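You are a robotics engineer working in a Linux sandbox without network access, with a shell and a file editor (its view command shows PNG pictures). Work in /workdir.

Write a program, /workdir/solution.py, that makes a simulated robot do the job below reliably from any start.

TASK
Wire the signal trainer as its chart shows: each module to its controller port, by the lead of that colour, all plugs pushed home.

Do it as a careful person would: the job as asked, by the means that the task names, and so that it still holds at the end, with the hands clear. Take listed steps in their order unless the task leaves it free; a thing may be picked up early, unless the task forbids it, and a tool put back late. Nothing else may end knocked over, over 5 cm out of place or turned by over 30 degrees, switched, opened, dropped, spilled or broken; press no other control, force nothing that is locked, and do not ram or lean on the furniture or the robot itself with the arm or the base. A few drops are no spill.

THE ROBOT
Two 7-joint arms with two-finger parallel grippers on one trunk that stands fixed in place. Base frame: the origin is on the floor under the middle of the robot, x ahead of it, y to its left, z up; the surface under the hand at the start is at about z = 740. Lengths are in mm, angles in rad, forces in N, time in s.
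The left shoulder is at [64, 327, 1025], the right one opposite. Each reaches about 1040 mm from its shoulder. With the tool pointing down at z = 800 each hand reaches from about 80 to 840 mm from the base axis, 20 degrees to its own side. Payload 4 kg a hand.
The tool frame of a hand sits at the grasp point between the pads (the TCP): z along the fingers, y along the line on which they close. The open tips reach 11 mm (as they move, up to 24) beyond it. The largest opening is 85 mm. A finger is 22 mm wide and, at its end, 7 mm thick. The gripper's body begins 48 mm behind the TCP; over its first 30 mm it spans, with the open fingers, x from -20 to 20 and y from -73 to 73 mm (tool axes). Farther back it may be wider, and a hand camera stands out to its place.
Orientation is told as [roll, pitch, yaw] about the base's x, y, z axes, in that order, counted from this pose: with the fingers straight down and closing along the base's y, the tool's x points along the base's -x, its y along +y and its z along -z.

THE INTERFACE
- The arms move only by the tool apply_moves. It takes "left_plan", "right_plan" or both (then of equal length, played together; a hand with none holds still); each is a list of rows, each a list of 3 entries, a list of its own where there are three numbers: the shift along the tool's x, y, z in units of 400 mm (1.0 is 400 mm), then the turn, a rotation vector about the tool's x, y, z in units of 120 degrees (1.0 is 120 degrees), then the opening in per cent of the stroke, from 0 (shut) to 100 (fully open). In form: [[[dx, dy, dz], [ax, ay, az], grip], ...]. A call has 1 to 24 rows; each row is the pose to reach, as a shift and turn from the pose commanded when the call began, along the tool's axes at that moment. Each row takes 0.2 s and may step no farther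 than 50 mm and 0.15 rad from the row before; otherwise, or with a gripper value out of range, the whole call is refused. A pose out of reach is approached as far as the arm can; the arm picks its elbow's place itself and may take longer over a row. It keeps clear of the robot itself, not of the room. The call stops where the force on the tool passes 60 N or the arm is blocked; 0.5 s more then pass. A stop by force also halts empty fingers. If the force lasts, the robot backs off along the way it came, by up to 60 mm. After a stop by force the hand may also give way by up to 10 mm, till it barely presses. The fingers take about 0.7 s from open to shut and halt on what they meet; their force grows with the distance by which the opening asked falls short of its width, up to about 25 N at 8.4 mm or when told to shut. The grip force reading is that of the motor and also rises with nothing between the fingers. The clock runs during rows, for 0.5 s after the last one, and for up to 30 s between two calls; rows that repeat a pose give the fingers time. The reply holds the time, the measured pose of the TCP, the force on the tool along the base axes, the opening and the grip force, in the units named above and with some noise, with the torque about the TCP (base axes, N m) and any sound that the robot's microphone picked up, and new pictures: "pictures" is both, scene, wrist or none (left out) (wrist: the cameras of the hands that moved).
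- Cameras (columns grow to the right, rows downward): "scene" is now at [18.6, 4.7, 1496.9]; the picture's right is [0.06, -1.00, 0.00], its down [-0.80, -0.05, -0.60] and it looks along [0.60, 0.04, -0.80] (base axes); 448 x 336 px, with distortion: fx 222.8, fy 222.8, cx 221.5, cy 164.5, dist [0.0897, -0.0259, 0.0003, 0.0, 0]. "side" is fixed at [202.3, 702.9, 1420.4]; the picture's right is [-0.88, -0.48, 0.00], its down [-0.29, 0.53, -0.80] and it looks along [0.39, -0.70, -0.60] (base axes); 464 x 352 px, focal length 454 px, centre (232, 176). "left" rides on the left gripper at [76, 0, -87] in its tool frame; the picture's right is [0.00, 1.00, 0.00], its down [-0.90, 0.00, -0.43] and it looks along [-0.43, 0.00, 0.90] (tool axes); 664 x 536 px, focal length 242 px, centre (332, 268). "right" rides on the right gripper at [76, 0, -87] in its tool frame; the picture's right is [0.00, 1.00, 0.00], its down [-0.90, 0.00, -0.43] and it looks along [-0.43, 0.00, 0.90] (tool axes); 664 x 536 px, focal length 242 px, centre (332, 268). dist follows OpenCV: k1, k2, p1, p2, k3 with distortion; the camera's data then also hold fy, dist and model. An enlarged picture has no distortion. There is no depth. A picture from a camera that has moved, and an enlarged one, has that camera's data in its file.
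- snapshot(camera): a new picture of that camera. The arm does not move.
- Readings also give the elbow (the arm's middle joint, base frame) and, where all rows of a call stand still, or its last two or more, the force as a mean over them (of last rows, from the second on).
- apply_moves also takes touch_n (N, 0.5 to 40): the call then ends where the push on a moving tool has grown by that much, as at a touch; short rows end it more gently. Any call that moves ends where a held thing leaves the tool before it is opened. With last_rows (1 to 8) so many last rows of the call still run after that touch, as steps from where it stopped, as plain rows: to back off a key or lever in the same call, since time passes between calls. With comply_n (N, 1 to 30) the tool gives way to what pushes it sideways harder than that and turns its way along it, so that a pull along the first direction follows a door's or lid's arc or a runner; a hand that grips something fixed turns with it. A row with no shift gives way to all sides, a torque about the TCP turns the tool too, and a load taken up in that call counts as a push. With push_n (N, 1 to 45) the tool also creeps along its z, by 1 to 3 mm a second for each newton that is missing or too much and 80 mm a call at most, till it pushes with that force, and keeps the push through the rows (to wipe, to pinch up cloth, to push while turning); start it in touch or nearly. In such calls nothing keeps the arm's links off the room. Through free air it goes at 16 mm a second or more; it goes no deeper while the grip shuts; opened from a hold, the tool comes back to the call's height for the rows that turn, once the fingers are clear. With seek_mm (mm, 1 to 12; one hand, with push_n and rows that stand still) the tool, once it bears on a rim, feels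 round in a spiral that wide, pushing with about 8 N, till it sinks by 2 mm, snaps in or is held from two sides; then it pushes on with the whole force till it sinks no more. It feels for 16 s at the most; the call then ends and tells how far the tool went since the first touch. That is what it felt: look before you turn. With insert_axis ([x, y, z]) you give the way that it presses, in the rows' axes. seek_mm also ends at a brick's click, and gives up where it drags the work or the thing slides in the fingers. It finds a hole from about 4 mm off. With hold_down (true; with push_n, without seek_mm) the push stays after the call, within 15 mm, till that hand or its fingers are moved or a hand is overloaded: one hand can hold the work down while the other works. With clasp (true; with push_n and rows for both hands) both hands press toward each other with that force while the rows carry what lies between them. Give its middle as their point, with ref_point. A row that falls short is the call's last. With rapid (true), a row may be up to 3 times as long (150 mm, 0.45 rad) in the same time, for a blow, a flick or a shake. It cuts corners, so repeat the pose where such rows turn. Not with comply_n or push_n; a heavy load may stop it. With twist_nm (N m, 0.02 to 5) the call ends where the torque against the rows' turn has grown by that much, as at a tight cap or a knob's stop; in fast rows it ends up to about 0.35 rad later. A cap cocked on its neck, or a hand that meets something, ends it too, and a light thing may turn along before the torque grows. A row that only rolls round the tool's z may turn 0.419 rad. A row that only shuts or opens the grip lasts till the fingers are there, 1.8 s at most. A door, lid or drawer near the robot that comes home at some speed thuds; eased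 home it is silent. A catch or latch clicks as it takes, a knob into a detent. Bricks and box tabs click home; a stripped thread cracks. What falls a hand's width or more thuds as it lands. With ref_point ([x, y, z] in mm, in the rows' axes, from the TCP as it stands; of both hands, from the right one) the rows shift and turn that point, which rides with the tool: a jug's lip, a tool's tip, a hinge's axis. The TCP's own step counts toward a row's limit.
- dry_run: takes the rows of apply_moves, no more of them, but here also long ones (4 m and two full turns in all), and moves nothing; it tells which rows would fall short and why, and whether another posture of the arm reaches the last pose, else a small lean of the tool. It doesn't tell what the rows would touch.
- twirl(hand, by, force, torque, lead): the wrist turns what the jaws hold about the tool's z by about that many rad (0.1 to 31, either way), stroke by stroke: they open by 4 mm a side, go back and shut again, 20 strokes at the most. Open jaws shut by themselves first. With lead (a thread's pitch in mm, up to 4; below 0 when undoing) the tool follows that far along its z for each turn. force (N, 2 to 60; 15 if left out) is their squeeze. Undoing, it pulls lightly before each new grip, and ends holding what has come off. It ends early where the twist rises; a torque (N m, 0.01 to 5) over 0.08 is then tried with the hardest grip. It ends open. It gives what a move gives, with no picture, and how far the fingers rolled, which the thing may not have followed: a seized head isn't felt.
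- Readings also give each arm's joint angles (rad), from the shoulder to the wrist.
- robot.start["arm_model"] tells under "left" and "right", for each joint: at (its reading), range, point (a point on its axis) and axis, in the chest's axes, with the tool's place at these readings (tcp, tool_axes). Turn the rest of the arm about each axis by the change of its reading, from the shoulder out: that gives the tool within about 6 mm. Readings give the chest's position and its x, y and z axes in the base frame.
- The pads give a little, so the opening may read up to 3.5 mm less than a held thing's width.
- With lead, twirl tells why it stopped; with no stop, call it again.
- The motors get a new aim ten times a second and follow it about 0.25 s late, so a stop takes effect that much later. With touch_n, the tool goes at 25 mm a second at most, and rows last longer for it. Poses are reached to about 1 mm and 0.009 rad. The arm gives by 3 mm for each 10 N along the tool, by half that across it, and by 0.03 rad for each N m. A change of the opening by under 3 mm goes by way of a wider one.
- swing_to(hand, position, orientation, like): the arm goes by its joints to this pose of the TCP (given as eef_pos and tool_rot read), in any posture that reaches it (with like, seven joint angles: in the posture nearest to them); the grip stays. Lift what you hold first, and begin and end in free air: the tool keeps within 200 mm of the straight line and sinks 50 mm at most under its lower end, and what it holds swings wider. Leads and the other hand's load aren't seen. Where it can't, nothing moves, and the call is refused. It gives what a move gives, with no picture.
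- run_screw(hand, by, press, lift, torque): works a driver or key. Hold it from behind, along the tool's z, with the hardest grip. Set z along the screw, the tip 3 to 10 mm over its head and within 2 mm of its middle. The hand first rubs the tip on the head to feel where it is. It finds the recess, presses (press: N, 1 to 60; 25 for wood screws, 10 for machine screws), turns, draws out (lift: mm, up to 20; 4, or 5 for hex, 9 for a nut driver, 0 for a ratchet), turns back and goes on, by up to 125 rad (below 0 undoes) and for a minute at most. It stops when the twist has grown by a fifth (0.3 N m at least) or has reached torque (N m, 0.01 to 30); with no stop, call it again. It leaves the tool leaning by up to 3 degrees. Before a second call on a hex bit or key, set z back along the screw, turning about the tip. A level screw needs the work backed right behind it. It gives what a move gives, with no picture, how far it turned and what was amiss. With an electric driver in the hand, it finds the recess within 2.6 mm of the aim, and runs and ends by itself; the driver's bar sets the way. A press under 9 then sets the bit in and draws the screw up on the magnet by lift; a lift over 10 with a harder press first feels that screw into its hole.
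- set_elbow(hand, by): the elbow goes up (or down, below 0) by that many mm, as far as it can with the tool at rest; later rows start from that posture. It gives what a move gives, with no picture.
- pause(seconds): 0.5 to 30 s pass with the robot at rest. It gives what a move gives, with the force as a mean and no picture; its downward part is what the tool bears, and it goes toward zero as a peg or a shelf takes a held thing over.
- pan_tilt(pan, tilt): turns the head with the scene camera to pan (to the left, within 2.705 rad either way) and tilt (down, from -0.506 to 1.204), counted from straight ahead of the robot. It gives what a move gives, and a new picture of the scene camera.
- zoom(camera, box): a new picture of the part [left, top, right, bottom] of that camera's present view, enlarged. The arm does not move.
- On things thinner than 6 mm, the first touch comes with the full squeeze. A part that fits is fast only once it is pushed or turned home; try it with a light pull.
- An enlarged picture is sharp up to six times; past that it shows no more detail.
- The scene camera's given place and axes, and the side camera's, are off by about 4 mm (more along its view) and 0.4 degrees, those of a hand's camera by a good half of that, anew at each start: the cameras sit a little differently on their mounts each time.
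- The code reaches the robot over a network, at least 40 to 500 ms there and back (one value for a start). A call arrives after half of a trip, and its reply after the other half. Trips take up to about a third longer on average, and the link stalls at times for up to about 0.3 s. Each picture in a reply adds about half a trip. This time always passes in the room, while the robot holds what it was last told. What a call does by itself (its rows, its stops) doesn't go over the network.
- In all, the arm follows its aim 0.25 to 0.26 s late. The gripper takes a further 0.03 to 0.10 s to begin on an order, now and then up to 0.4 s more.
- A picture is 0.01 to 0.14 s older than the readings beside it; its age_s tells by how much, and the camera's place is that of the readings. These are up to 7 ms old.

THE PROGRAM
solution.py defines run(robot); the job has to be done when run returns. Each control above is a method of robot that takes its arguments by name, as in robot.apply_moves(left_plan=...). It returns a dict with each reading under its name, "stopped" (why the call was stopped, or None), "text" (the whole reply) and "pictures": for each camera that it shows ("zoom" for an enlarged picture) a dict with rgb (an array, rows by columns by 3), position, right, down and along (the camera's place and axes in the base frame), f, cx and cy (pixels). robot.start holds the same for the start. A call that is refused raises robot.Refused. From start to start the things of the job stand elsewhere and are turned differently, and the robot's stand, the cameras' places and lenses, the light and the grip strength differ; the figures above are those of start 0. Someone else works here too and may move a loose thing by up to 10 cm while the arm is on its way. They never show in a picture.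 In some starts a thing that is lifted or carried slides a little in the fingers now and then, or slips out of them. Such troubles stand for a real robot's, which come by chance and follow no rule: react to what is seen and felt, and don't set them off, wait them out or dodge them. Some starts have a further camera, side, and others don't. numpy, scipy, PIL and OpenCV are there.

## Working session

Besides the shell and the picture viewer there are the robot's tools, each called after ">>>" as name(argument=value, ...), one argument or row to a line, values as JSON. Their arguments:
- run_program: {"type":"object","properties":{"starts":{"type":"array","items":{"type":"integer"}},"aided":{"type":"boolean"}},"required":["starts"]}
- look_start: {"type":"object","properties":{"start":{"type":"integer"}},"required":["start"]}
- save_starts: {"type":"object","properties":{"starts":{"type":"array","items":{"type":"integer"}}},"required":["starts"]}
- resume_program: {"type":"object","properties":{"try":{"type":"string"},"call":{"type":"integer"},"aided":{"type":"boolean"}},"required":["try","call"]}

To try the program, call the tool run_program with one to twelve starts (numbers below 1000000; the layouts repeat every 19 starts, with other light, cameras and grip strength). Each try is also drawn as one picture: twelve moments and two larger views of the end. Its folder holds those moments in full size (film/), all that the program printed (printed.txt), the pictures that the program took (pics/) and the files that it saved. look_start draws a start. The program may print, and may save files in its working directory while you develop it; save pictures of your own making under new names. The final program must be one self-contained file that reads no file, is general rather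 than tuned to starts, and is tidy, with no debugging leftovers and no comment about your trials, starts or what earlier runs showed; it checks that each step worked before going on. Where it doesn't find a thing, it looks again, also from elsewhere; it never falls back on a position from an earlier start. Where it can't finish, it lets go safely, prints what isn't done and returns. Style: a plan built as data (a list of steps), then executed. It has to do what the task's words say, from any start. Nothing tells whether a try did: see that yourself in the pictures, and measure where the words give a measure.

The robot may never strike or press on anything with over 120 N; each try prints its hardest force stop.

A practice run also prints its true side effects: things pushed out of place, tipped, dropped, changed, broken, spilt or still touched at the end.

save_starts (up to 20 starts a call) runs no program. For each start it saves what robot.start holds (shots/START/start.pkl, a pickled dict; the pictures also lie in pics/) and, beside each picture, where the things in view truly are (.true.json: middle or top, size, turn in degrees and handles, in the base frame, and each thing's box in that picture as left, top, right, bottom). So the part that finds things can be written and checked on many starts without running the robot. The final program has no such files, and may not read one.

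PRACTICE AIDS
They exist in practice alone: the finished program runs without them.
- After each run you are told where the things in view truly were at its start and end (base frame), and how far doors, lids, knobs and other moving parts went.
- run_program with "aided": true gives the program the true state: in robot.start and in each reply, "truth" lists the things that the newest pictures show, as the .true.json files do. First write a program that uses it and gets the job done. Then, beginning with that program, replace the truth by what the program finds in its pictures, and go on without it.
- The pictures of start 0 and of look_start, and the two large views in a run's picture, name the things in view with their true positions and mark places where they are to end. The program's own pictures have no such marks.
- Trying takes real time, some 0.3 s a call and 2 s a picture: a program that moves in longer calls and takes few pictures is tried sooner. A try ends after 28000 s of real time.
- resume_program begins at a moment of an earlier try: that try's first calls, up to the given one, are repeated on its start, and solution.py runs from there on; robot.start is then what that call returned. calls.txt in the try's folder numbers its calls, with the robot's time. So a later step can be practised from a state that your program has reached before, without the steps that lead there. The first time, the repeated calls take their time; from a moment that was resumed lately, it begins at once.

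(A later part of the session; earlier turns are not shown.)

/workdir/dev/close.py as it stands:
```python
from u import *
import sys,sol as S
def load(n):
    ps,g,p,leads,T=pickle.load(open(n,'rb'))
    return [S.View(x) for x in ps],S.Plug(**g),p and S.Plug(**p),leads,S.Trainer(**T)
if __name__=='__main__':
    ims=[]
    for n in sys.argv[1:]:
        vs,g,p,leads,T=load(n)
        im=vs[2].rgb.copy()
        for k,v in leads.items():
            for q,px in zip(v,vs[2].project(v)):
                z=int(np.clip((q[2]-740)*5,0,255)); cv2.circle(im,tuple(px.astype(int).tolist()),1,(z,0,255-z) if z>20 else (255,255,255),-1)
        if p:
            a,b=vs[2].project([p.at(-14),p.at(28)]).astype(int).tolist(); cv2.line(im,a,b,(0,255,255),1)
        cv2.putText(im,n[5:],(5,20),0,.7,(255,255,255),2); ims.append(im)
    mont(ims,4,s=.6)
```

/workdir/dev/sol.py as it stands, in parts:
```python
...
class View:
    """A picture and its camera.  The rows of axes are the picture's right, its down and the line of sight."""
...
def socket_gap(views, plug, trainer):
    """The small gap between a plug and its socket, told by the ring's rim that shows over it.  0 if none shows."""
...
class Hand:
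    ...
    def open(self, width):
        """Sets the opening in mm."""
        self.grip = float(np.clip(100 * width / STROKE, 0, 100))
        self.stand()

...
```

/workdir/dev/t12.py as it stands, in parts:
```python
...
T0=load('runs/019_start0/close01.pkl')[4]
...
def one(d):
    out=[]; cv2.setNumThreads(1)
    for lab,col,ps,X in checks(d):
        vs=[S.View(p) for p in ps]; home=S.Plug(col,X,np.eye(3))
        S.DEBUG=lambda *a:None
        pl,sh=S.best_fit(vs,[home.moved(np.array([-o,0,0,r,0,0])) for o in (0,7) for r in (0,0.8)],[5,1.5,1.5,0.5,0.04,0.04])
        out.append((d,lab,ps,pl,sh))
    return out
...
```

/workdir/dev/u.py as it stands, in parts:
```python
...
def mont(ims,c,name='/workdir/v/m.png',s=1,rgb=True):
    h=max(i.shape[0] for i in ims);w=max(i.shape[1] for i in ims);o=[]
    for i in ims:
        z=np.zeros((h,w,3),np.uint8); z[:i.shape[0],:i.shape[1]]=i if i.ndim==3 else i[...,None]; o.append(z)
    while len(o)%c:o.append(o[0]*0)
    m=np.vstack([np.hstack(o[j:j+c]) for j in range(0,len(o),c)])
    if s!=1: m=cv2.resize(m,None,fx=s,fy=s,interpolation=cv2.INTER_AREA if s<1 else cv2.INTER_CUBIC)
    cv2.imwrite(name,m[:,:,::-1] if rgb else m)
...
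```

```bash
cd /workdir && cat src/e_cell.py
```

```text
# ---------------------------------------------------------------- the work

@dataclass(frozen=True)
class Target:
    """A socket for a plug of that colour, and the one for the lead's other plug."""
    colour: str
    socket: str
    mate: str


@dataclass
class Grasp:
    """A way to take hold: the hand, the tool's pose, the opening and the width of what is gripped."""
    hand: Hand
    pose: Pose
    opening: float
    width: float


def in_tool(plug, tool):
    return Plug(plug.colour, tool.local(plug.middle), tool.axes.T @ plug.axes)


def in_room(held, tool):
    return Plug(held.colour, tool.place(held.middle), tool.axes @ held.axes)


def squared(held):
    """A plug in the tool frame, as the fingers turn and centre it when they shut."""
    pin = unit(held.axes[:, 0] * [1, 0, 1])
    return Plug(held.colour, held.middle * [1, 0, 1], np.array([pin, [0, 1, 0], np.cross(pin, [0, 1, 0])]).T)


class Cell:
    """The robot at the trainer, and what it knows."""

    def __init__(self, robot):
        self.robot = robot
        self.readings = robot.start
        self.sounds = []
        self.hands = [Hand(self, name) for name in SIDES]
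        self.trainer = self.chart = self.head = None
        self.head_mount = np.zeros(6)
        self.seated = {}        # the colour of the plug in each socket
        self.checked = set()    # sockets whose plug was seen to be home since a lead was last moved
        self.misses = []        # where the fingers failed to get hold since the last good grip
        self.unseen = False     # whether the last close looks found no plug

    def call(self, control, **arguments):
        """Runs a control that moves, and keeps its readings and sounds."""
        try:
            self.readings = getattr(self.robot, control)(**arguments)
        except self.robot.Refused as refusal:
            raise Trouble(f"refused: {refusal}") from None
        self.sounds += [line for line in self.readings["text"].splitlines() if line.startswith("heard")]
        DEBUG3(self, control, arguments)
        return self.readings

    def heard(self, sound):
        return any(sound in line for line in self.sounds)

    def start_afresh(self):
        """Gives the hands and the places that failed another chance."""
        self.misses.clear()
        for hand in self.hands:
            hand.faults = min(hand.faults, 2)

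    def park(self, but=None):
        for hand in self.hands:
            if hand is not but:
                hand.park()

    # ------------------------------------------------------------ looking

    def head_view(self, point, half_width):
        return View(enlarge(self.robot, "scene", self.head, point, half_width), self.head_mount)

    def find_trainer_and_chart(self):
        """Looks with the head, in several directions if need be."""
        self.park()
        for pan, tilt, far, width in ((0, 0.9, 570, 330), (0.25, 0.95, 480, 280), (-0.25, 0.85, 700, 280)):
            self.head = View(self.call("pan_tilt", pan=pan, tilt=tilt)["pictures"]["scene"])
            tiles = [self.head_view([far, left, TABLE_Z + SOCKET_HEIGHT], width) for left in (-300, 50, 400)]
            trainer = find_trainer(tiles)
            if trainer is None:
                continue
            trainer.labels = read_labels(trainer, [self.head_view(trainer.at(0, left), 230) for left in (-140, 140)])
            chart = read_chart(self.head_view(trainer.at(-170, 0, 270), width))
            if trainer.labels and chart:
                self.trainer, self.chart = trainer, chart
                return
        raise Trouble("the trainer and its chart were not made out")

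    def measure_trainer(self):
        """Looks at the sockets with both hands from several sides, to place them and the cameras exactly."""
        stands = ((120, 0.0, 0.6), (60, 0.7, 0.45), (0, 0.0, 0.3), (60, -0.45, 0.55), (-60, 0.0, 0.7))
        views, tools = {name: [] for name in SIDES}, {}
        for distance in (230, 280):
            for hand in self.hands:
                self.park(but=hand)
                for left, yaw, tilt in stands:
                    axes = tool_axes(self.trainer.yaw + hand.side * yaw, tilt)
                    offset = axes @ (np.array([76, 0, -87]) + distance * unit([-0.25, 0, 0.97]))
                    goal = Pose(self.trainer.at(0, hand.side * left) - offset, axes)
                    if self.trainer.clearance(goal.place(hand_points(STROKE))) > 25 and hand.reaches(goal):
                        hand.swing(goal)
                        self.call("pause", seconds=0.5)
                        views[hand.name].append(hand.look())
                        tools[views[hand.name][-1]] = hand.pose
            fit = calibrate(self.trainer, views)
            if fit:
                rough, (self.trainer, mounts) = self.trainer, fit
                self.head_mount[:3] = self.head.axes @ (self.trainer.middle - rough.middle)
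                for hand in self.hands:
                    hand.mount = mounts[hand.name]
                    hand.learn_camera([(tools[view], view) for view in views[hand.name]])
                return
        raise Trouble("the hand cameras did not find the sockets")

    def survey(self, by_hand=False):
        """Looks which sockets have their plugs, and at the table before the trainer."""
        trainer = self.trainer
        self.park()
        views = [self.head_view(trainer.at(160, left, 0), 290) for left in (-220, 220)]
        for module, colour, port in self.chart:
            for label in (module, port):
                body = grid(trainer.at(14, trainer.offset(label)), trainer.inward, trainer.left, 8, 4, 1.0)
                share = max(view.sample(view.mask(colour), body).mean() for view in views)
                if 0.1 < share < 0.9: DEBUG("share", label, share)
                if share > 0.75:
                    self.seated[label] = colour
                elif share < 0.25:
                    self.seated.pop(label, None)
        if by_hand:
            views = []
            for hand in self.hands:
                hand.swing(hand.nearest(Pose(trainer.at(150, hand.side * 190, 260), tool_axes(trainer.yaw, -0.1))))
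                hand.open(STROKE)
                views.append(hand.look())
                hand.park()
        survey = Survey(views, trainer, self.seated)
        DEBUG("survey", {c: [(*self.trainer.local(p.middle)[:2].round().astype(int).tolist(), round(np.degrees(p.yaw))) for p in v] for c, v in survey.loose.items() if v}, "seated", len(self.seated))
        return survey

    def look_closely(self, preferred, point, yaw):
        """Three enlarged pictures of the point from above, from different sides, if possible by that hand."""
        hands = sorted(self.hands, key=lambda hand: hand is not preferred)
        for turned, height, hand, tilt in itertools.product((yaw, 0.0, 0.7, -0.7), (125, 165, 210), hands, (0.2, 0.0)):
            axes = tool_axes(turned, tilt)
            goals = [Pose(point + height * UP + forward * heading(turned) + left * axes[:, 1], axes)
                     for forward, left in ((-25, 42), (-25, -42), (35, 0))]
            if (all(self.trainer.clearance(goal.place(hand_points(STROKE))) > 15 for goal in goals)
                    and hand.reaches(goals[0].shifted(30 * UP), *goals)):
                break
        else:
            raise Trouble("no hand can look at the plug")
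        self.park(but=hand)
        hand.grip = 100.0
        hand.swing(goals[0].shifted(30 * UP))
        views = []
        for goal in goals:
            hand.reach(goal, within=25, rest=1)
            views.append(hand.look(point, 85))
        return views

    # ------------------------------------------------------------ choosing

    def hands_for(self, plug, label):
        """The hands, first the one on whose side the plug and the socket are.  One that keeps failing is left out."""
        leftness = plug.middle[1] + self.trainer.socket(label)[1] + 200 * wrap(plug.yaw)
        hands = [hand for hand in self.hands if hand.faults < 3] or self.hands
        return sorted(hands, key=lambda hand: -hand.side * leftness)

    def tool_over(self, point, yaw, tilt, lowest=1.0):
        """The tool with the point between its fingertips, which stay so far over the table."""
        axes = tool_axes(yaw, tilt)
        pose = Pose(point - 15.0 * axes[:, 2], axes)
        tips = pose.place([[x, 0, FINGER_REACH] for x in (-FINGER_HALF, FINGER_HALF)])[:, 2].min()
        return pose.shifted(axes[:, 2] * max(0.0, self.trainer.table + lowest - tips) / axes[2, 2])

    def lowered(self, tool):
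        """The tool with its fingertips just over the table."""
        height = self.trainer.table + FINGER_REACH + 4 + FINGER_HALF * abs(tool.axes[2, 0])
        return tool.shifted((height - tool.position[2]) * UP)

    def socket_pose(self, held, label):
        """Where the tool is when the pin of a plug held like that (tool frame) is level at the socket's mouth."""
        pin = held.axes[:, 0]
        axes = tool_axes(self.trainer.yaw, np.arctan2(pin[2], -pin[0]))
        return Pose(self.trainer.socket(label) - axes @ held.at(PIN_TIP), axes)

    def has_room(self, pose, opening, but=None):
        """Whether the hand keeps clear of the trainer, of the plugs in it and of places where it has failed."""
        plugs = [self.trainer.at(before, self.trainer.offset(label))
                 for label in self.seated if label != but for before in (7, 20, 33)]
        return (self.trainer.clearance(pose.place(hand_points(opening))) > 2
                and not hand_meets(pose, opening, np.reshape(plugs, (-1, 3)), BODY_RADIUS + 1)
                and all(np.linalg.norm(pose.position - miss) > 7 for miss in self.misses))

    def can_plug_in(self, hand, held, label):
        mouth, inward = self.socket_pose(held, label), self.trainer.inward
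        home = mouth.shifted(PIN_LENGTH * inward)
        return (self.trainer.clearance(home.place(hand_points(26))) > 0.5
                and hand.reaches(home.shifted(10 * UP + 3 * inward), mouth.shifted(50 * (UP - inward))))

    def plugging_grasp(self, plug, label, leads):
        """A free grasp on the plug with which one hand can go on to plug it in, or None."""
        if abs(plug.pitch) > 0.6 or crossed(plug, leads, 0):
            return None
        able, ways = {}, itertools.product((1.0, 5.5), (24.0, 18.0), (-4, -1, -9), (0.2, 0.1, 0.35, 0.03))
        for lowest, opening, along, tilt in ways:
            pose = self.tool_over(plug.at(along), plug.yaw, tilt + plug.pitch, lowest)
            if (pose.local(plug.at(along))[2] < FINGER_REACH + 0.7 and fingers_free(pose, opening, leads, plug.colour)
                    and self.has_room(pose, opening, but=label)):
                for hand in self.hands_for(plug, label):
                    if (hand, along, tilt) not in able:
                        able[hand, along, tilt] = (able.get((hand, -4, tilt), True)
                                                   and hand.reaches(pose, pose.shifted(30 * UP))
                                                   and self.can_plug_in(hand, in_tool(plug, pose), label))
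                    if able[hand, along, tilt]:
                        if leads: DEBUG("grasp", hand.name, lowest, opening, along, tilt)
                        return Grasp(hand, pose, opening, 2 * BODY_RADIUS)
        return None

    def moving_grasps(self, guess, plug, leads, hands):
        """Free grasps on the plug or on the cable behind it, good enough to move it.  A plug under another lead
        is best drawn out by its cable."""
        holds, cable = [], leads[guess.colour]
        last = boot = plug.at(BOOT_END) if plug else guess.middle
        away = np.linalg.norm((cable - boot)[:, :2], axis=1)
        for distance in range(4, 125, 8):
            ring = cable[(np.abs(away - distance) < 2) & (np.linalg.norm((cable - last)[:, :2], axis=1) < 45)]
            if len(ring):
                last = ring[np.linalg.norm(ring - last, axis=1).argmin()]
                bit = cable[np.linalg.norm(cable - last, axis=1) < 9]
                if len(bit) > 5:
                    along = np.linalg.svd((bit - bit.mean(0))[:, :2], full_matrices=False)[2][0]
                    holds.append((bit.mean(0), bearing(along * np.sign(along @ (boot - last)[:2])), 2 * CABLE_RADIUS))
        if plug:
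            on_plug = [(plug.at(along), plug.yaw, 2 * BODY_RADIUS) for along in (-4, 6, -13, 14)]
            holds = holds + on_plug[:1] if crossed(plug, leads, BOOT_END) else on_plug + holds
        for point, yaw, width in holds:
            for flip, hand in itertools.product((0, np.pi), hands):
                for lowest, play, tilt in itertools.product((0.7, 5.5), (12.0, 7.0), (0.0, 0.2, -0.2)):
                    pose = self.tool_over(point, yaw + flip, tilt, lowest)
                    if (pose.local(point)[2] < FINGER_REACH - 0.5
                            and fingers_free(pose, width + play, leads, guess.colour)
                            and self.has_room(pose, width + play) and hand.reaches(pose, pose.shifted(30 * UP))):
                        yield Grasp(hand, pose, width + play, width)
                        break

    def turn_to_go(self, plug, target, survey):
        """How far the plug has to be turned to face the trainer.  A lead's second plug has to go the way round
        that leaves a plain bow: the other way draws a loop into the cable."""
        trainer = self.trainer
        if target.mate not in self.seated:
            return wrap(trainer.yaw - plug.yaw)
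        socket, mate = trainer.offset(target.socket), trainer.offset(target.mate)
        return np.pi * np.sign(mate - socket) - survey.turning(plug, trainer.at(45, mate), trainer.yaw + np.pi)

    def resting_pose(self, hand, plug, tool, target, survey):
        """Where to take the tool to lay the plug on a clear spot from which it can be plugged in, or None.
        A plug that has to be turned by more than a hand can do is brought part of the way."""
        trainer, spots = self.trainer, []
        socket, mate = trainer.offset(target.socket), trainer.offset(target.mate)
        twins = [other for other in survey.loose[plug.colour] if np.linalg.norm(other.middle - plug.middle) > 10]
        to_go = self.turn_to_go(plug, target, survey)
        final = [yaw for yaw in (0, 0.5, -0.5, 1.0, -1.0) if abs(to_go + yaw) < 2.9]
        yaws = final or [np.sign(to_go) * part - to_go for part in (2.85, 2.4, 1.9)]
        for before, left, yaw in itertools.product(range(90, 250, 25), range(-325, 330, 25), yaws):
            spot = Plug(plug.colour, trainer.at(before, left, BODY_RADIUS), euler(0, 0, trainer.yaw + yaw))
            shift = np.linalg.norm(spot.middle - plug.middle)
            room = min(45, survey.room(spot), *(np.linalg.norm(spot.middle - twin.middle) - 35 for twin in twins))
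            cost = 0.08 * shift + 8 * abs(yaw) - 2 * room
            if target.mate in self.seated:
                side, span = np.sign(socket - mate), np.hypot(left - mate, before - 50)
< truncated lines 277-318 >
...     return next((choice for choice in poses if hand.reaches(choice[1])), (100.0, poses[0][1]))

    def effort(self, guess, target, survey):
        """How much trouble it will be, by the rough look of it, to put that plug into that socket."""
        grasp = self.plugging_grasp(guess, target.socket, {})
        distance = np.linalg.norm(guess.middle - self.trainer.socket(target.socket))
        effort = 0.03 * distance + 30 * (survey.room(guess) < 6)
        if grasp is None:
            return effort + 200
        if self.must_draw_clear(guess, target, survey):
            effort += 10 + self.landing(grasp.hand, target, survey)[0]
        return effort

    # ------------------------------------------------------------ handling

    def take(self, grasp):
        """Goes down to the grasp, feeling its way, and grips.  Gives the tool's pose as the fingers shut."""
        hand, pose, back = grasp.hand, grasp.pose, -grasp.pose.axes[:, 2]
        self.misses.append(pose.position)
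        self.park(but=hand)
        hover = hand.nearest(pose.shifted(125 * UP))
        if np.linalg.norm(hand.pose.position - hover.position) > 150 or np.trace(hand.pose.axes.T @ hover.axes) < 2.7:
            hand.swing(hover)
        hand.grip = 100 * grasp.opening / STROKE
        hand.reach(hover, within=25)
        hand.reach(pose.shifted(65 * back), 30, within=25)
        hand.reach(pose.shifted(18 * back), 12, rest=1)
        hand.settle(pose.shifted(18 * back))
        if hand.go(pose, 2.0, touch_n=4):
            DEBUG("touched", hand.pose.position - pose.position)
            if (hand.pose.position - pose.position) @ back > 4.5:
                raise Trouble("something lies under the fingers")
            hand.go(hand.pose.shifted(0.7 * back), 2.0)
        tool = hand.pose
        DEBUG("shutting", hand.pose.position - pose.position, self.readings["time_s"])
        if not hand.shut(grasp.width):
            raise Trouble(f"the {hand.name} fingers closed to {hand.reading('width')} mm")
        DEBUG("gripped", hand.reading("width"), hand.pose.position - pose.position, hand.force, self.readings["time_s"])
        self.misses.clear()
        return tool

    def carry(self, hand, goal):
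        """Carries what the hand holds to the pose, or as near as it reaches.  Goes back if the lead is caught."""
        self.checked.clear()
        start = hand.pose
        try:
            if np.linalg.norm(hand.force) > SNAG:
                raise Trouble("the lead is caught")
            hand.reach(hand.nearest(goal), 15, within=80, touch_n=SNAG)
        except Trouble:
            if hand.go(start, 15, touch_n=SNAG) and np.linalg.norm(hand.force) < SNAG:    # stopped by the slackening
                hand.go(start, 15, touch_n=SNAG)
            raise
        if hand.reading("width") < 1.0:
            raise Trouble("the lead has slipped out of the fingers")

    def lift(self, hand):
        hand.go(hand.pose.shifted(6 * UP), 3.0)
        self.carry(hand, self.lowered(hand.pose).shifted(75 * UP))

    def lay_down(self, hand, pose):
        """Lays what the hand holds down at the pose or, failing that, right under the hand."""
        try:
            if pose is not None:
                self.lift(hand)
                self.carry(hand, pose.shifted(75 * UP))
        finally:
            hand.go(self.lowered(hand.pose), 3.0, touch_n=3)

    def let_go(self, hand):
        """Opens and goes up, away from the trainer.  Gives way to a cable that hangs on the hand."""
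        if hand.parked:
            return
        hand.open(max(hand.reading("width") + 11 * (hand.grip == 0), 18))
        hand.go(hand.pose.shifted(-6 * hand.pose.axes[:, 2]), 3.0)
        hand.go(hand.pose.shifted(-30 * hand.pose.axes[:, 2]), 10, touch_n=SNAG)
        for _ in range(5):
            before, left, height = self.trainer.local(hand.pose.position)
            clear = Pose(self.trainer.at(max(before, 60), left, max(height, 190)), hand.pose.axes)
            if not hand.go(hand.nearest(clear), 15, touch_n=SNAG):
                break
            DEBUG("hooked", hand.force)
            hand.go(hand.pose.shifted(30 * unit(hand.force - UP)), 5, touch_n=SNAG)

    def draw_clear(self, hand, target, survey):
        """Lifts the whole lead off the table, out of the others, and lays its far end down near the socket."""
        trainer, over = self.trainer, self.landing(hand, target, survey)[1]
        DEBUG("landing", trainer.local(over.position) + [42, 0, 0])
        left = np.clip(trainer.local(hand.pose.position)[1], -240, 240)
        for goal in (Pose(trainer.at(100, left, 430), over.axes), over.shifted(40 * UP), over.shifted(-70 * UP),
                     over.shifted(-220 * UP - 80 * trainer.inward)):
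            self.carry(hand, goal)

    def aim(self, hand, held, label):
        """Looks at the plug in the fingers, which may have slid, and at the socket before it.  Gives the tool's
        pose with the pin at the socket's mouth."""
        trainer, tool, socket = self.trainer, hand.pose, self.trainer.socket(label)
        guess = in_room(held, tool)
        view = hand.look(guess.at(8), 38)
        view.least_chroma = 0.05
        rolls = (0.7, -0.7, 0) if hand.reading("width") > 2 * BODY_RADIUS + 1.6 else (0,)
        guesses = [guess.moved(np.array([slide, 0, 0, roll, 0, 0])) for slide in (0, -6, 6) for roll in rolls]
        plug, share = best_fit([view], guesses, [3.0, 1.0, 1.0, 0.1, 0.03, 0.01])
        ring = find_ring(view, trainer, socket, 5, extent=5)
        plug = plug.moved(np.array([0, 0, 0, 0, HELD_PITCH, 0]))
        seen = in_tool(plug, tool)
        DEBUG("held", held.middle, seen.middle, "tip shift", seen.at(PIN_TIP) - held.at(PIN_TIP), round(share, 2), "ring", None if ring is None else ring - socket)
        TRUTH(self, plug, guess)
        strip = grid(guess.at(10), guess.axes[:, 0], guess.axes[:, 1], 20, 6, 0.5)
        if sum(view.sample(view.mask(colour), strip).mean() for colour in COLOURS if colour != held.colour) > 0.08:
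            raise Trouble("another lead is caught on the plug")
        if share < 0.35 or not self.can_plug_in(hand, seen, label):
            raise Trouble("the plug sits badly in the fingers")
        axes = self.socket_pose(seen, label).axes if abs(plug.pitch) > 0.12 else tool.axes
        if ring is None:
            seen.middle[1] -= seen.at(PIN_TIP)[1]
        else:
            socket = ring
        return Pose(socket - axes @ seen.at(PIN_TIP), axes)

    def ease(self, hand):
        """Gives way till the tool barely presses."""
        for _ in range(5):
            if np.linalg.norm(hand.force) > 4.5:
                hand.go(hand.pose.shifted(hand.force / 6), 1.0, rest=2)

    def push_home(self, hand, mouth, regrips=2):
        """Pushes the plug in till it has snapped and bears, and eases off again.  Feels for the hole if the pin
        misses it.  A plug that jams half way in is let go, so that the socket lines it up, and gripped anew."""
        inward = self.trainer.inward
        self.sounds.clear()
        sought = False
        for _ in range(24):
            depth, push = (hand.pose.position - mouth.position) @ inward, -hand.force @ inward
            DEBUG("pushed", hand.pose.position - mouth.position, hand.force, self.sounds)
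            if push > 9 and depth < 5 and not sought:
                hand.stand(3, push_n=15, seek_mm=6, insert_axis=(hand.pose.axes.T @ inward).tolist())
                DEBUG("sought", hand.pose.position - mouth.position, hand.force, self.sounds)
                sought = True
            elif push < (12.5 if self.heard("snap") else 19):
                more = 5.5 - min(depth, 0) if depth < 1 else np.clip(PIN_LENGTH - depth + (15 - push) / 4, 1.3, 6)
                relief = (hand.force + push * inward) / 8
                if depth > PIN_LENGTH + 12 or hand.go(hand.pose.shifted(more * inward + relief), 1.0, rest=2):
                    break
            elif regrips and depth > 5 and not self.heard("snap"):
                self.ease(hand)
                hand.open(2 * BODY_RADIUS + 7)
                if not hand.shut(2 * BODY_RADIUS):
                    break
                regrips -= 1
                DEBUG("regripped", hand.reading("width"))
            else:
                break
        self.ease(hand)
        DEBUG("eased", hand.pose.position - mouth.position, hand.force, self.sounds)

    def put_in(self, grasp, plug, target, survey):
        """Takes the plug and plugs it in.  Where that fails, the plug is laid down again."""
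        hand, inward, held = grasp.hand, self.trainer.inward, None
        draw_clear = self.must_draw_clear(plug, target, survey)
        try:
            held = squared(in_tool(plug, self.take(grasp)))
            mouth = self.socket_pose(held, target.socket)
            self.lift(hand)
            if draw_clear:
                self.draw_clear(hand, target, survey)
            self.carry(hand, mouth.shifted(50 * (UP - inward)))
            hand.reach(mouth.shifted(-10 * inward), 5, rest=1, touch_n=SNAG)
            mouth = self.aim(hand, held, target.socket)
            hand.settle(mouth.shifted(-3 * inward), 0.4)
            DEBUG("aim", hand.pose.position - mouth.position)
            self.push_home(hand, mouth)
            if not self.heard("snap") or self.heard("pop"):
                raise Trouble("the plug did not snap in")
            self.seated[target.socket] = target.colour
        except Trouble:
            DEBUG("failed", __import__("sys").exc_info()[1], hand.reading("width"))
            if held and hand.reading("width") > 3:
                self.give_up(hand, held, target, survey)
            raise
        finally:
            self.let_go(hand)

    def give_up(self, hand, held, target, survey):
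        """Draws the plug back from the trainer and lays it down."""
        before = self.trainer.local(hand.pose.position)[0]
        if before < 70:
            hand.go(hand.pose.shifted((before - 70) * self.trainer.inward), 2.0)
        self.lay_down(hand, self.resting_pose(hand, in_room(held, hand.pose), hand.pose, target, survey))

    def set_aside(self, guess, plug, leads, target, survey):
        """Moves a plug that can't be plugged in from where it lies to a clear spot.  Tells whether it did."""
        for grasp in itertools.islice(self.moving_grasps(guess, plug, leads, self.hands_for(guess, target.socket)), 8):
            pose = self.resting_pose(grasp.hand, plug or guess, grasp.pose, target, survey)
            if pose is not None:
                DEBUG("set aside", grasp.hand.name, grasp.width, grasp.opening, grasp.pose.position - guess.middle)
                try:
                    self.take(grasp)
                    self.lay_down(grasp.hand, pose)
                finally:
                    self.let_go(grasp.hand)
                return True
        return False

    # ------------------------------------------------------------ the steps

    def connect(self, colour, sockets):
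        """One go at a lead: plugs in one of its plugs, or else moves one to where that can be done."""
        survey = self.survey()
        if not survey.loose[colour]:
            survey = self.survey(by_hand=True)
        targets = [Target(colour, a, b) for a, b in (sockets, sockets[::-1]) if a not in self.seated]
        guesses = survey.loose[colour] or survey.far_end(colour, self.trainer.socket(targets[0].mate))
        options = sorted(itertools.product(range(len(guesses)), targets),
                         key=lambda option: self.effort(guesses[option[0]], option[1], survey))
        sights = {}
        for i, target in options:
            guess = guesses[i]
            if i not in sights:
                rough = self.plugging_grasp(guess, target.socket, {})
                hand = rough.hand if rough else self.hands_for(guess, target.socket)[0]
                views = self.look_closely(hand, guess.middle, guess.yaw)
                plug = measure_plug(views, guess, self.trainer.table)
                if plug: TRUTH(self, plug)
                sights[i] = (plug, trace_leads(views, guess.middle, self.trainer.table, plug))
                SAVE(views, guess, *sights[i], self.trainer)
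            plug, leads = sights[i]
            if plug: DEBUG("to go", np.degrees(self.turn_to_go(plug, target, survey)))
            direct = plug and abs(self.turn_to_go(plug, target, survey)) <= np.pi
            grasp = direct and self.plugging_grasp(plug, target.socket, leads)
            if grasp:
                DEBUG("target", target, self.trainer.local(plug.middle))
                return self.put_in(grasp, plug, target, survey)
        if not any(plug for plug, _ in sights.values()) and not self.unseen:
            self.unseen = True
            raise Trouble("no plug of it is where it was seen")
        self.unseen = False
        if any(self.set_aside(guesses[i], *sights[i], target, survey) for i, target in options):
            return
        for i, target in dict(options[::-1]).items():
            (plug, near), behind = sights[i], (sights[i][0] or guesses[i]).at(-90)
            views = self.look_closely(self.hands_for(guesses[i], target.socket)[0], behind, guesses[i].yaw)
            far = trace_leads(views, behind, self.trainer.table, plug)
            leads = {name: np.vstack([near[name], far[name]]) for name in COLOURS}
            if self.set_aside(guesses[i], plug, leads, target, survey):
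                return
        raise Stuck("no plug of it can be taken hold of")

    def check(self, colour, sockets):
        """Looks closely whether a plug is still home, and pushes it home again if it is not."""
        trainer, (label,) = self.trainer, sockets
        home = Plug(colour, trainer.at(BODY_HALF, trainer.offset(label)), euler(0, 0, trainer.yaw))
        views = self.look_closely(self.hands_for(home, label)[0], home.middle, trainer.yaw)
        guesses = [home.moved(np.array([-out, 0, 0, roll, 0, 0])) for out in (0, 7) for roll in (0, 0.8)]
        plug, share = best_fit(views, guesses, [5, 1.5, 1.5, 0.5, 0.04, 0.04])
        DEBUG("check", label, plug.middle - home.middle, round(share, 2))
        TRUTH(self, plug)
        if share < 0.6 or np.linalg.norm(np.cross(plug.middle - home.middle, trainer.inward)) > 6:
            self.survey()
            raise Trouble("the plug is not to be seen in its socket")
        if (home.middle - plug.middle) @ trainer.inward < 2.0 and socket_gap(views, plug, trainer) < 0.7:
            self.checked.add(label)
            return
        grasp = self.plugging_grasp(plug, label, trace_leads(views, home.middle, trainer.table, plug))
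        if grasp is None:
            raise Trouble("the plug stands out and can't be taken hold of")
        try:
            held = squared(in_tool(plug, self.take(grasp)))
            self.push_home(grasp.hand, self.socket_pose(held, label), regrips=0)
        finally:
            self.let_go(grasp.hand)
```

```bash
cd /workdir && sed -n 140,175p src/c_plug.py && cat src/f_plan.py && cat dev/t12.py && ls dev | head -80 && ls | head -40
```

```text
        if fit[1] > best[1] + 0.04:
            best = fit
        if best[1] > 0.95:
            break
    DEBUG("fit", best[0].middle, np.degrees(Rotation.from_matrix(best[0].axes).as_euler("xyz")).round(1), round(best[1], 2))
    return best


def socket_gap(views, plug, trainer):
    """The small gap between a plug and its socket, told by the ring's rim that shows over it.  0 if none shows."""
    gaps, angles = np.arange(-1.5, 3.5, 0.1), np.linspace(0.2, np.pi - 0.2, 40)
    spokes = np.cos(angles)[:, None] * trainer.left + np.sin(angles)[:, None] * UP
    middles = plug.at(BODY_HALF) + gaps[:, None, None] * trainer.inward
    steps = []
    for view in views:
        rim = middles + RING_RADIUS * spokes
        inner, outer = (view.sample(view.grey(), rim + shift * trainer.inward) for shift in (-0.3, 0.3))
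        shown = outside_by(view, plug, view.project(rim - 0.3 * trainer.inward).reshape(-1, 2)) > 0.2
        steps.append(((inner - outer) * shown.reshape(inner.shape)).mean(1))
    score = np.mean(steps, axis=0)
    DEBUG("gap", round(gaps[score.argmax()], 1), round(score.max(), 1))
    return float(gaps[score.argmax()]) if score.max() > 4 else 0.0


def measure_plug(views, guess, table):
    """The pose of the plug near the guess from several close views, or None."""
    points = grid([*guess.middle[:2], table + BODY_RADIUS], [1, 0, 0], [0, 1, 0], 70, 70, 1.0)
    normal, sums, axis = np.zeros((3, 3)), np.zeros(3), []
    for view in views:
        spotted = spot_plugs([view], guess.colour, points)
        if spotted:
            plug = min(spotted, key=lambda p: np.linalg.norm(p.middle - guess.middle))
            ray = unit(plug.middle - view.position)
            normal += np.eye(3) - np.outer(ray, ray)
            sums += (np.eye(3) - np.outer(ray, ray)) @ view.position
            axis.append(plug.axes[:, 0])


# ---------------------------------------------------------------- the plan

@dataclass(frozen=True)
class Step:
    """action is "connect" (the lead of that colour into both sockets) or "check" (its plug is home in one)."""
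    action: str
    colour: str
    sockets: tuple

    def __str__(self):
        return f"{self.action} the {self.colour} lead at {' and '.join(self.sockets)}"

    def done(self, cell):
        return all(label in cell.seated and (self.action == "connect" or label in cell.checked)
                   for label in self.sockets)

    def ready(self, cell):
        return self.action == "connect" or all(label in cell.seated for label in self.sockets)


def build_plan(chart, trainer, survey):
    """Connects the leads, first those that lie on top and near their sockets; then checks each plug."""
    def distance(step):
        lies = np.mean([trainer.local(plug.middle)[1] for plug in survey.loose[step.colour]] or [0])
        return abs(np.mean([trainer.offset(label) for label in step.sockets]) - lies)

    waiting = sorted((Step("connect", colour, (module, port)) for module, colour, port in chart), key=distance)
    connects = []
    while waiting:
        on_top = [step for step in waiting
                  if not any(survey.lies_under(step.colour, other.colour) for other in waiting)]
        connects.append((on_top or waiting)[0])
        waiting.remove(connects[-1])
    checks = [Step("check", step.colour, (label,)) for step in connects for label in step.sockets]
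    DEBUG("plan", [(s.colour, round(distance(s)), survey.touching(s.colour), survey.is_cut(s.colour)) for s in connects])
    return connects + sorted(checks, key=lambda step: trainer.offset(step.sockets[0]))


def execute(cell, plan):
    """Goes through the plan in rounds.  A step that does not work out in one round is taken up in the next."""
    for _ in range(ROUNDS):
        for step in plan:
            for _ in range(GOES[step.action]):
                if step.done(cell) or not step.ready(cell):
                    break
                DEBUG("=====", step, cell.readings["time_s"])
                try:
                    getattr(cell, step.action)(step.colour, step.sockets)
                except (Trouble, cell.robot.Refused, ValueError, IndexError, cv2.error) as trouble:
                    DEBUG("TROUBLE", trouble, __import__("traceback").format_exc() if not isinstance(trouble, Trouble) else "")
                    print(f"trouble, {step}: {str(trouble).split(';')[0]}")
                    if isinstance(trouble, Stuck):
                        break
        cell.survey()
        if all(step.done(cell) for step in plan):
            break
        cell.start_afresh()


def run(robot):
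    cell, plan = Cell(robot), None
    try:
        cell.find_trainer_and_chart()
        cell.measure_trainer()
        plan = build_plan(cell.chart, cell.trainer, cell.survey())
        execute(cell, plan)
    except (Trouble, robot.Refused) as trouble:
        print(f"stopped: {trouble}")
    undone = ["the wiring"] if plan is None else [str(step) for step in plan if not step.done(cell)]
    print("not done: " + "; ".join(undone) if undone else "all leads are connected and all plugs are home")
from close import *
from multiprocessing import Pool
OFF={'VALVE':(-270,'blue'),'LAMP':(-180,'red'),'OUT B':(-84,'red'),'OUT A':(-32,'blue'),'IN B':(32,'green'),'IN A':(84,'yellow'),'SENSOR':(180,'yellow'),'BUTTON':(270,'green')}
T0=load('runs/019_start0/close01.pkl')[4]
def checks(d):
    ns=[n[:-5] for n in sorted(glob.glob(d+'/pics/*_zoom.json'),key=lambda n:int(os.path.basename(n).split('_')[0])) if json.load(open(n))['position'][2]<1400][-24:]
    for i,(lab,(o,col)) in enumerate(OFF.items()):
        ps=[LP(n) for n in ns[3*i:3*i+3]]
        X,_=tri([(p,p['rgb'].shape[1]/2,p['rgb'].shape[0]/2) for p in ps])
        yield lab,col,ps,X
def one(d):
    out=[]; cv2.setNumThreads(1)
    for lab,col,ps,X in checks(d):
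        vs=[S.View(p) for p in ps]; home=S.Plug(col,X,np.eye(3))
        S.DEBUG=lambda *a:None
        pl,sh=S.best_fit(vs,[home.moved(np.array([-o,0,0,r,0,0])) for o in (0,7) for r in (0,0.8)],[5,1.5,1.5,0.5,0.04,0.04])
        out.append((d,lab,ps,pl,sh))
    return out
if __name__=='__main__':
    ds=[d for d in sorted(glob.glob('runs/*')) if re.search('0(14|16|18|19|20)_',d) and d!='runs/018_start60'] if (re:=__import__('re')) else 0
    with Pool(4) as P: R=sum(P.map(one,ds),[])
    pickle.dump(R,open('/tmp/checks.pkl','wb'))
M8.pkl
base.py
close.py
debug.py
ed.py
ends.py
fake.py
held.pkl
held.py
ins.py
land.py
last.py
mkheld.py
rel.py
rel018.py
rel020.py
rel022.py
release.py
sol.py
src018
st.py
sv.py
t1.py
t10.py
t11.py
t12.py
t13.py
t2.py
t20.py
t21.py
t22.py
t3.py
t4.py
t5.py
t6.py
t7.py
t8.py
t9.py
u.py
v009.py
v010.py
v011.py
v014.py
v016.py
wind.py
x_onehand.py
x_pull.py
x_slip.py
x_wrong.py
build.sh
dev
held
log.txt
pics
py
runs
shots
solution.py
src
start0
v
```

```bash
cd /workdir && cat dev/close.py | head -30; cat build.sh; cat dev/release.py; ls runs | tail -26; ls runs/023_start5150; tail -30 runs/023_start5150/printed.txt; grep -n "GOES\|ROUNDS" src/a_head.py
```

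```text
from u import *
import sys,sol as S
def load(n):
    ps,g,p,leads,T=pickle.load(open(n,'rb'))
    return [S.View(x) for x in ps],S.Plug(**g),p and S.Plug(**p),leads,S.Trainer(**T)
if __name__=='__main__':
    ims=[]
    for n in sys.argv[1:]:
        vs,g,p,leads,T=load(n)
        im=vs[2].rgb.copy()
        for k,v in leads.items():
            for q,px in zip(v,vs[2].project(v)):
                z=int(np.clip((q[2]-740)*5,0,255)); cv2.circle(im,tuple(px.astype(int).tolist()),1,(z,0,255-z) if z>20 else (255,255,255),-1)
        if p:
            a,b=vs[2].project([p.at(-14),p.at(28)]).astype(int).tolist(); cv2.line(im,a,b,(0,255,255),1)
        cv2.putText(im,n[5:],(5,20),0,.7,(255,255,255),2); ims.append(im)
    mont(ims,4,s=.6)
#!/bin/bash
# build.sh [extra]: development build with DEBUG output
cd /workdir
{ cat src/a_head.py; cat dev/debug.py; cat src/[b-z]_*.py; if [ -n "$1" ]; then cat "$1"; fi; } > ${OUT:-solution.py}
import glob, re, ast, sys
parts=[open(n).read().strip('\n') for n in sorted(glob.glob('/workdir/src/*.py'))]
lines=[l for l in '\n\n\n'.join(parts).split('\n') if not re.search(r'\b(DEBUG\d?|TRUTH|PIC|SAVE)\(',l)]
text='\n'.join(lines)+'\n'
tree=ast.parse(text)
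used={n.id for n in ast.walk(tree) if isinstance(n,ast.Name) and isinstance(n.ctx,ast.Load)}|{n.attr for n in ast.walk(tree) if isinstance(n,ast.Attribute) and isinstance(n.ctx,ast.Load)}
for n in ast.walk(tree):
    names=[]
    if isinstance(n,(ast.FunctionDef,ast.ClassDef)): names=[n.name]
    elif isinstance(n,ast.alias): names=[n.asname or n.name]
    elif isinstance(n,ast.Name) and isinstance(n.ctx,ast.Store): names=[n.id]
    elif isinstance(n,ast.Attribute) and isinstance(n.ctx,ast.Store): names=[n.attr]
    for x in names:
        if x not in used and not x.startswith('_'): print('unused',x)
    if isinstance(n,ast.FunctionDef):
        loads={m.id for m in ast.walk(n) if isinstance(m,ast.Name) and isinstance(m.ctx,ast.Load)}
        stores={m.id for m in ast.walk(n) if isinstance(m,ast.Name) and isinstance(m.ctx,ast.Store)}|{a.arg for a in n.args.args}|{m.name for m in ast.walk(n) if isinstance(m,ast.ExceptHandler) and m.name}
        if stores-loads-{'_','self'}: print('unused in',n.name,stores-loads-{'_','self'})
for i,l in enumerate(lines):
    if len(l)>120: print('long',i+1,len(l))
open(sys.argv[1],'w').write(text); print(len(lines),'lines')
021_start93
021_start95
022_start117
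022_start118
022_start119
022_start120
022_start121
022_start122
022_start123
022_start124
022_start125
022_start126
022_start127
022_start128
023_start129
023_start130
023_start131
023_start132
023_start133
023_start134
023_start135
023_start271828
023_start5150
023_start577215
023_start61803
023_start999331
calls.txt
film
film.png
pics
printed.txt
solution.py
all leads are connected and all plugs are home
37:ROUNDS, GOES = 4, {"connect": 7, "check": 2}    # how often the plan, and a step in one round, is gone at
```

```bash
cd /workdir && OUT=dev/sol.py ./build.sh && cat > dev/t14.py <<'E'
from t12 import *
def two(d):
    rows=[]
    for d,lab,ps,pl,sh in one(d):
        log=[]; S.DEBUG=lambda *a:log.append(a)
        g=S.socket_gap([S.View(p) for p in ps],pl,T0)
        rows.append((round(g,1),log[0][1],log[0][2],d[5:],lab,round(sh,2)))
    return rows
if __name__=='__main__':
    ds=sorted(glob.glob('runs/02[23]_*'))
    with Pool(4) as P: R=P.map(two,ds)
    for r in R: print(r[0][3],[x[0] for x in r],[x[2] for x in r], min(x[5] for x in r))
    a=np.array([x[0] for r in R for x in r]); print(np.unique(a,return_counts=True))
E
time ./py dev/t14.py 2>&1 | sed 's/np.float64(\([^)]*\))/\1/g;s/np.float32(\([^)]*\))/\1/g'
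```

```text
022_start117 [-0.6, -0.4, -0.3, 0.0, 0.1, -0.3, -0.4, 0.1] [10.3, 12.6, 15.7, 21.6, 16.7, 14.3, 13.2, 15.6] 0.85
022_start118 [-0.1, -0.2, -0.3, 0.0, 0.0, -0.1, -0.4, -0.2] [20.7, 18.7, 18.3, 25.7, 19.1, 17.6, 19.2, 21.8] 0.89
022_start119 [-0.1, -0.4, -0.3, -0.2, 0.0, -0.1, 0.1, -0.2] [20.1, 12.1, 14.4, 16.5, 19.8, 11.5, 18.5, 20.4] 0.87
022_start120 [-0.4, -0.4, -0.2, 0.0, -0.1, -0.2, -0.4, -0.1] [17.2, 13.6, 20.7, 14.2, 17.5, 18.8, 12.5, 26.0] 0.84
022_start121 [-0.1, -0.3, -0.2, 0.0, 0.0, -0.1, -0.4, -0.1] [14.3, 14.7, 18.0, 24.6, 22.7, 18.1, 18.2, 20.8] 0.88
022_start122 [-0.1, 0.0, -0.2, 0.2, -0.1, -0.5, -0.3, -0.3] [17.7, 16.2, 14.7, 18.3, 10.1, 11.8, 15.0, 12.7] 0.84
022_start123 [-0.5, -0.4, -0.6, -1.0, -0.3, -0.7, -1.0, -0.6] [11.9, 11.7, 14.2, 9.3, 20.5, 17.5, 8.2, 14.1] 0.83
022_start124 [0.0, -0.3, -0.4, -0.1, -0.1, -0.4, -0.4, -0.1] [22.9, 21.6, 25.4, 24.6, 25.1, 17.6, 12.7, 26.8] 0.86
022_start125 [-0.5, -0.1, -0.3, -0.4, 0.0, -0.4, -0.6, -0.3] [14.2, 22.3, 18.5, 25.8, 41.3, 25.1, 19.2, 35.6] 0.86
022_start126 [-0.2, -0.3, -0.4, -0.1, -0.1, -0.3, -0.5, -0.3] [19.4, 18.5, 18.2, 25.1, 23.9, 11.4, 17.9, 21.6] 0.85
022_start127 [-0.9, -0.5, -0.3, -0.3, 0.0, -0.1, -0.4, -0.2] [9.2, 9.3, 11.6, 16.0, 14.5, 15.9, 6.9, 16.0] 0.83
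022_start128 [-0.1, -0.3, -0.4, -0.1, -0.1, -0.5, -0.4, -0.3] [19.4, 15.8, 19.1, 23.0, 23.4, 17.0, 12.8, 23.7] 0.84
023_start129 [-0.2, -0.3, -0.5, -0.3, -0.1, -0.1, -0.7, 0.0] [23.6, 17.0, 13.2, 20.6, 19.2, 16.7, 9.1, 28.1] 0.83
023_start130 [-0.4, -0.3, -0.4, -0.1, 0.2, -0.5, -0.3, -0.2] [13.8, 19.6, 15.2, 17.0, 18.1, 9.2, 12.4, 14.8] 0.88
023_start131 [-0.4, -0.5, -0.3, -0.3, -0.1, -0.4, -0.7, -0.1] [15.1, 14.3, 16.4, 16.1, 16.5, 12.3, 7.8, 21.1] 0.9
023_start132 [-0.2, -0.2, -0.3, -0.2, -0.1, -0.7, -0.4, -0.1] [20.8, 21.7, 15.4, 19.9, 28.8, 13.1, 16.1, 32.1] 0.85
023_start133 [-0.7, -1.0, -0.9, -0.7, -0.5, -1.0, -0.8, -0.2] [11.5, 9.3, 7.5, 9.8, 14.3, 6.6, 13.0, 21.3] 0.78
023_start134 [0.0, -0.1, -0.5, -0.1, 0.0, -0.5, -0.8, -0.2] [24.9, 20.2, 11.4, 18.0, 18.4, 12.4, 9.2, 25.1] 0.86
023_start135 [0.0, -0.3, -0.2, -0.1, 0.0, -0.6, -0.4, 0.0] [23.9, 18.6, 19.8, 20.9, 22.2, 10.8, 20.0, 24.2] 0.89
023_start271828 [-0.6, -0.5, -0.5, -0.2, -0.3, -0.9, -0.9, -0.4] [11.9, 12.8, 15.4, 24.0, 10.9, 5.5, 8.2, 15.4] 0.84
023_start5150 [0.5, -0.9, -0.6, -0.5, -0.2, -0.1, -0.7, -0.2] [19.8, 7.7, 13.5, 11.2, 11.5, 17.8, 9.5, 16.4] 0.83
023_start577215 [-0.1, -0.3, -0.2, 0.0, -0.1, -0.6, -0.8, -0.1] [11.1, 10.3, 13.1, 12.5, 17.7, 10.0, 9.5, 20.7] 0.79
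023_start61803 [0.2, -0.4, 0.3, -0.3, 0.2, -0.4, -0.4, 0.4] [36.1, 28.1, 36.6, 25.4, 25.7, 17.4, 20.9, 33.4] 0.0
023_start999331 [0.0, -0.1, -0.1, -0.1, -0.1, -0.5, -0.4, 0.2] [9.1, 10.4, 10.1, 13.8, 18.7, 10.5, 10.6, 11.8] 0.86
(array([-1. , -0.9, -0.8, -0.7, -0.6, -0.5, -0.4, -0.3, -0.2, -0.1,  0. ,  0.1,  0.2,  0.3,  0.4,  0.5]), array([ 4,  5,  3,  7,  8, 16, 29, 29, 22, 39, 19,  3,  5,  1,  1,  1]))
real	3m43.230s
user	7m15.755s
sys	0m3.442s
```

```bash
cd /workdir && cat runs/023_start61803/printed.txt; tail -75 runs/023_start61803/calls.txt | cut -c1-150; cat > dev/t15.py <<'E'
from t12 import *
d=sys.argv[1]; n=int(sys.argv[2])
ns=[n[:-5] for n in sorted(glob.glob(d+'/pics/*_zoom.json'),key=lambda n:int(os.path.basename(n).split('_')[0])) if json.load(open(n))['position'][2]<1400][-n:]
ims=[]
for x in ns[2::3]:
    p=LP(x); im=p['rgb'].copy(); cv2.putText(im,os.path.basename(x),(5,20),0,.7,(255,255,255),2); ims.append(im)
mont(ims,5,s=.5)
E
./py dev/t15.py runs/023_start61803 30
```

```text
all leads are connected and all plugs are home
393 804.0 s apply_moves
394 804.0 s zoom
395 805.2 s apply_moves
396 805.3 s zoom
397 810.4 s swing_to
398 811.3 s apply_moves
399 811.4 s zoom
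400 812.8 s apply_moves
401 812.9 s zoom
402 814.1 s apply_moves
403 814.2 s zoom
404 823.0 s apply_moves
405 824.1 s apply_moves
406 825.7 s apply_moves
407 826.7 s apply_moves
408 827.6 s apply_moves
409 828.6 s apply_moves
410 829.6 s apply_moves
411 832.1 s apply_moves
412 834.0 s apply_moves
413 836.0 s apply_moves
414 837.5 s apply_moves
415 838.9 s apply_moves
416 840.3 s apply_moves
417 841.6 s apply_moves
418 843.0 s apply_moves
419 844.4 s apply_moves
420 846.1 s apply_moves
421 847.7 s apply_moves
422 849.1 s apply_moves
423 850.4 s apply_moves
424 851.6 s apply_moves
425 853.2 s apply_moves
426 854.1 s apply_moves
427 855.9 s apply_moves
428 860.5 s apply_moves
429 862.0 s swing_to
430 862.9 s apply_moves
431 863.0 s zoom
432 864.4 s apply_moves
433 864.4 s zoom
434 865.6 s apply_moves
435 865.7 s zoom
436 875.0 s swing_to
437 879.5 s swing_to
438 880.6 s apply_moves
439 880.6 s zoom
440 882.1 s apply_moves
441 882.1 s zoom
442 883.3 s apply_moves
443 883.4 s zoom
444 889.5 s swing_to
445 890.4 s apply_moves
446 890.5 s zoom
447 891.9 s apply_moves
448 892.0 s zoom
449 893.2 s apply_moves
450 893.2 s zoom
451 898.6 s swing_to
452 899.5 s apply_moves
453 899.6 s zoom
454 901.0 s apply_moves
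455 901.0 s zoom
456 902.2 s apply_moves
457 902.3 s zoom
458 908.5 s swing_to
459 909.5 s apply_moves
460 909.5 s zoom
461 910.9 s apply_moves
462 911.0 s zoom
463 912.2 s apply_moves
464 912.2 s zoom
465 918.3 s swing_to
466 918.3 s zoom
467 918.4 s zoom
```

View /workdir/v/m.png

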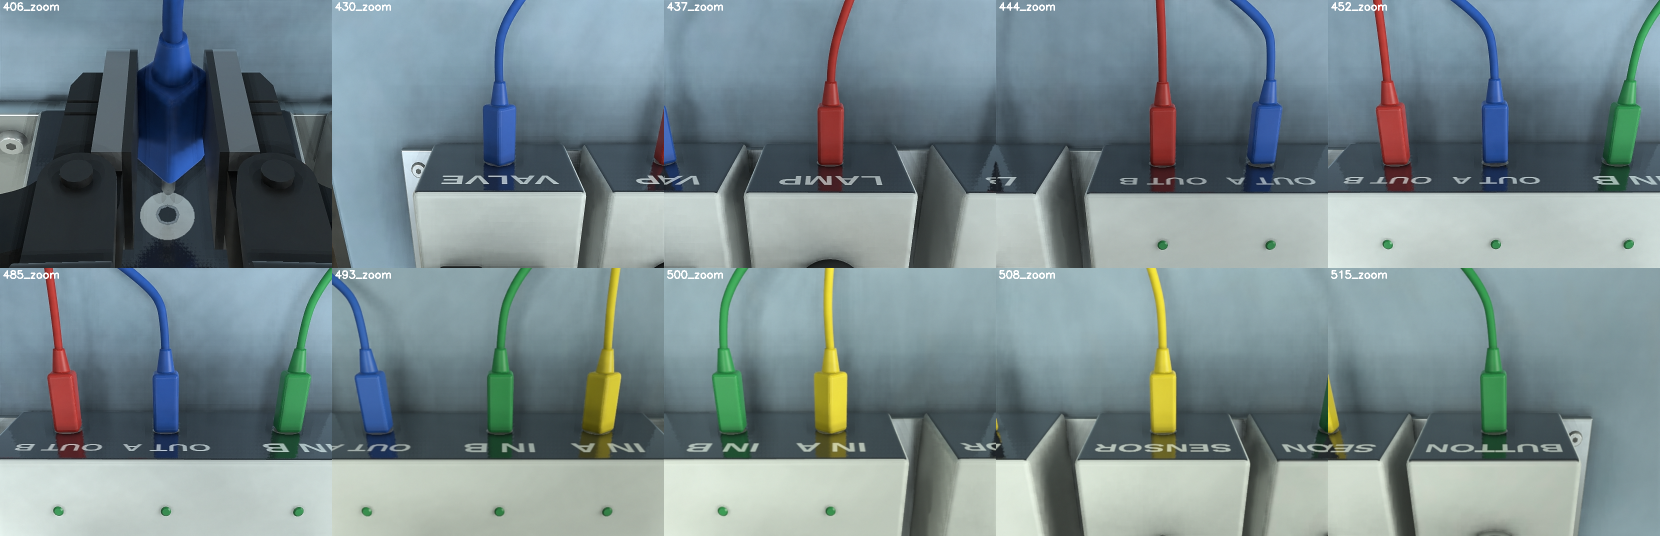

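```bash
cd /workdir && for d in runs/02[23]_*; do echo -n "$d "; tac $d/calls.txt | awk 'BEGIN{z=0;run=0} /zoom/{z++; if(run>12 && z<=26) rp=rp" repush@"z; run=0; if(z>27) exit} /apply_moves/{run++} END{print rp}'; done
```

```text
runs/022_start117 
runs/022_start118 
runs/022_start119 
runs/022_start120 
runs/022_start121 
runs/022_start122 
runs/022_start123 
runs/022_start124 
runs/022_start125 
runs/022_start126 
runs/022_start127 
runs/022_start128 
runs/023_start129 
runs/023_start130 
runs/023_start131 
runs/023_start132 
runs/023_start133 
runs/023_start134 
runs/023_start135 
runs/023_start271828 
runs/023_start5150 
runs/023_start577215 
runs/023_start61803  repush@18
runs/023_start999331 
```

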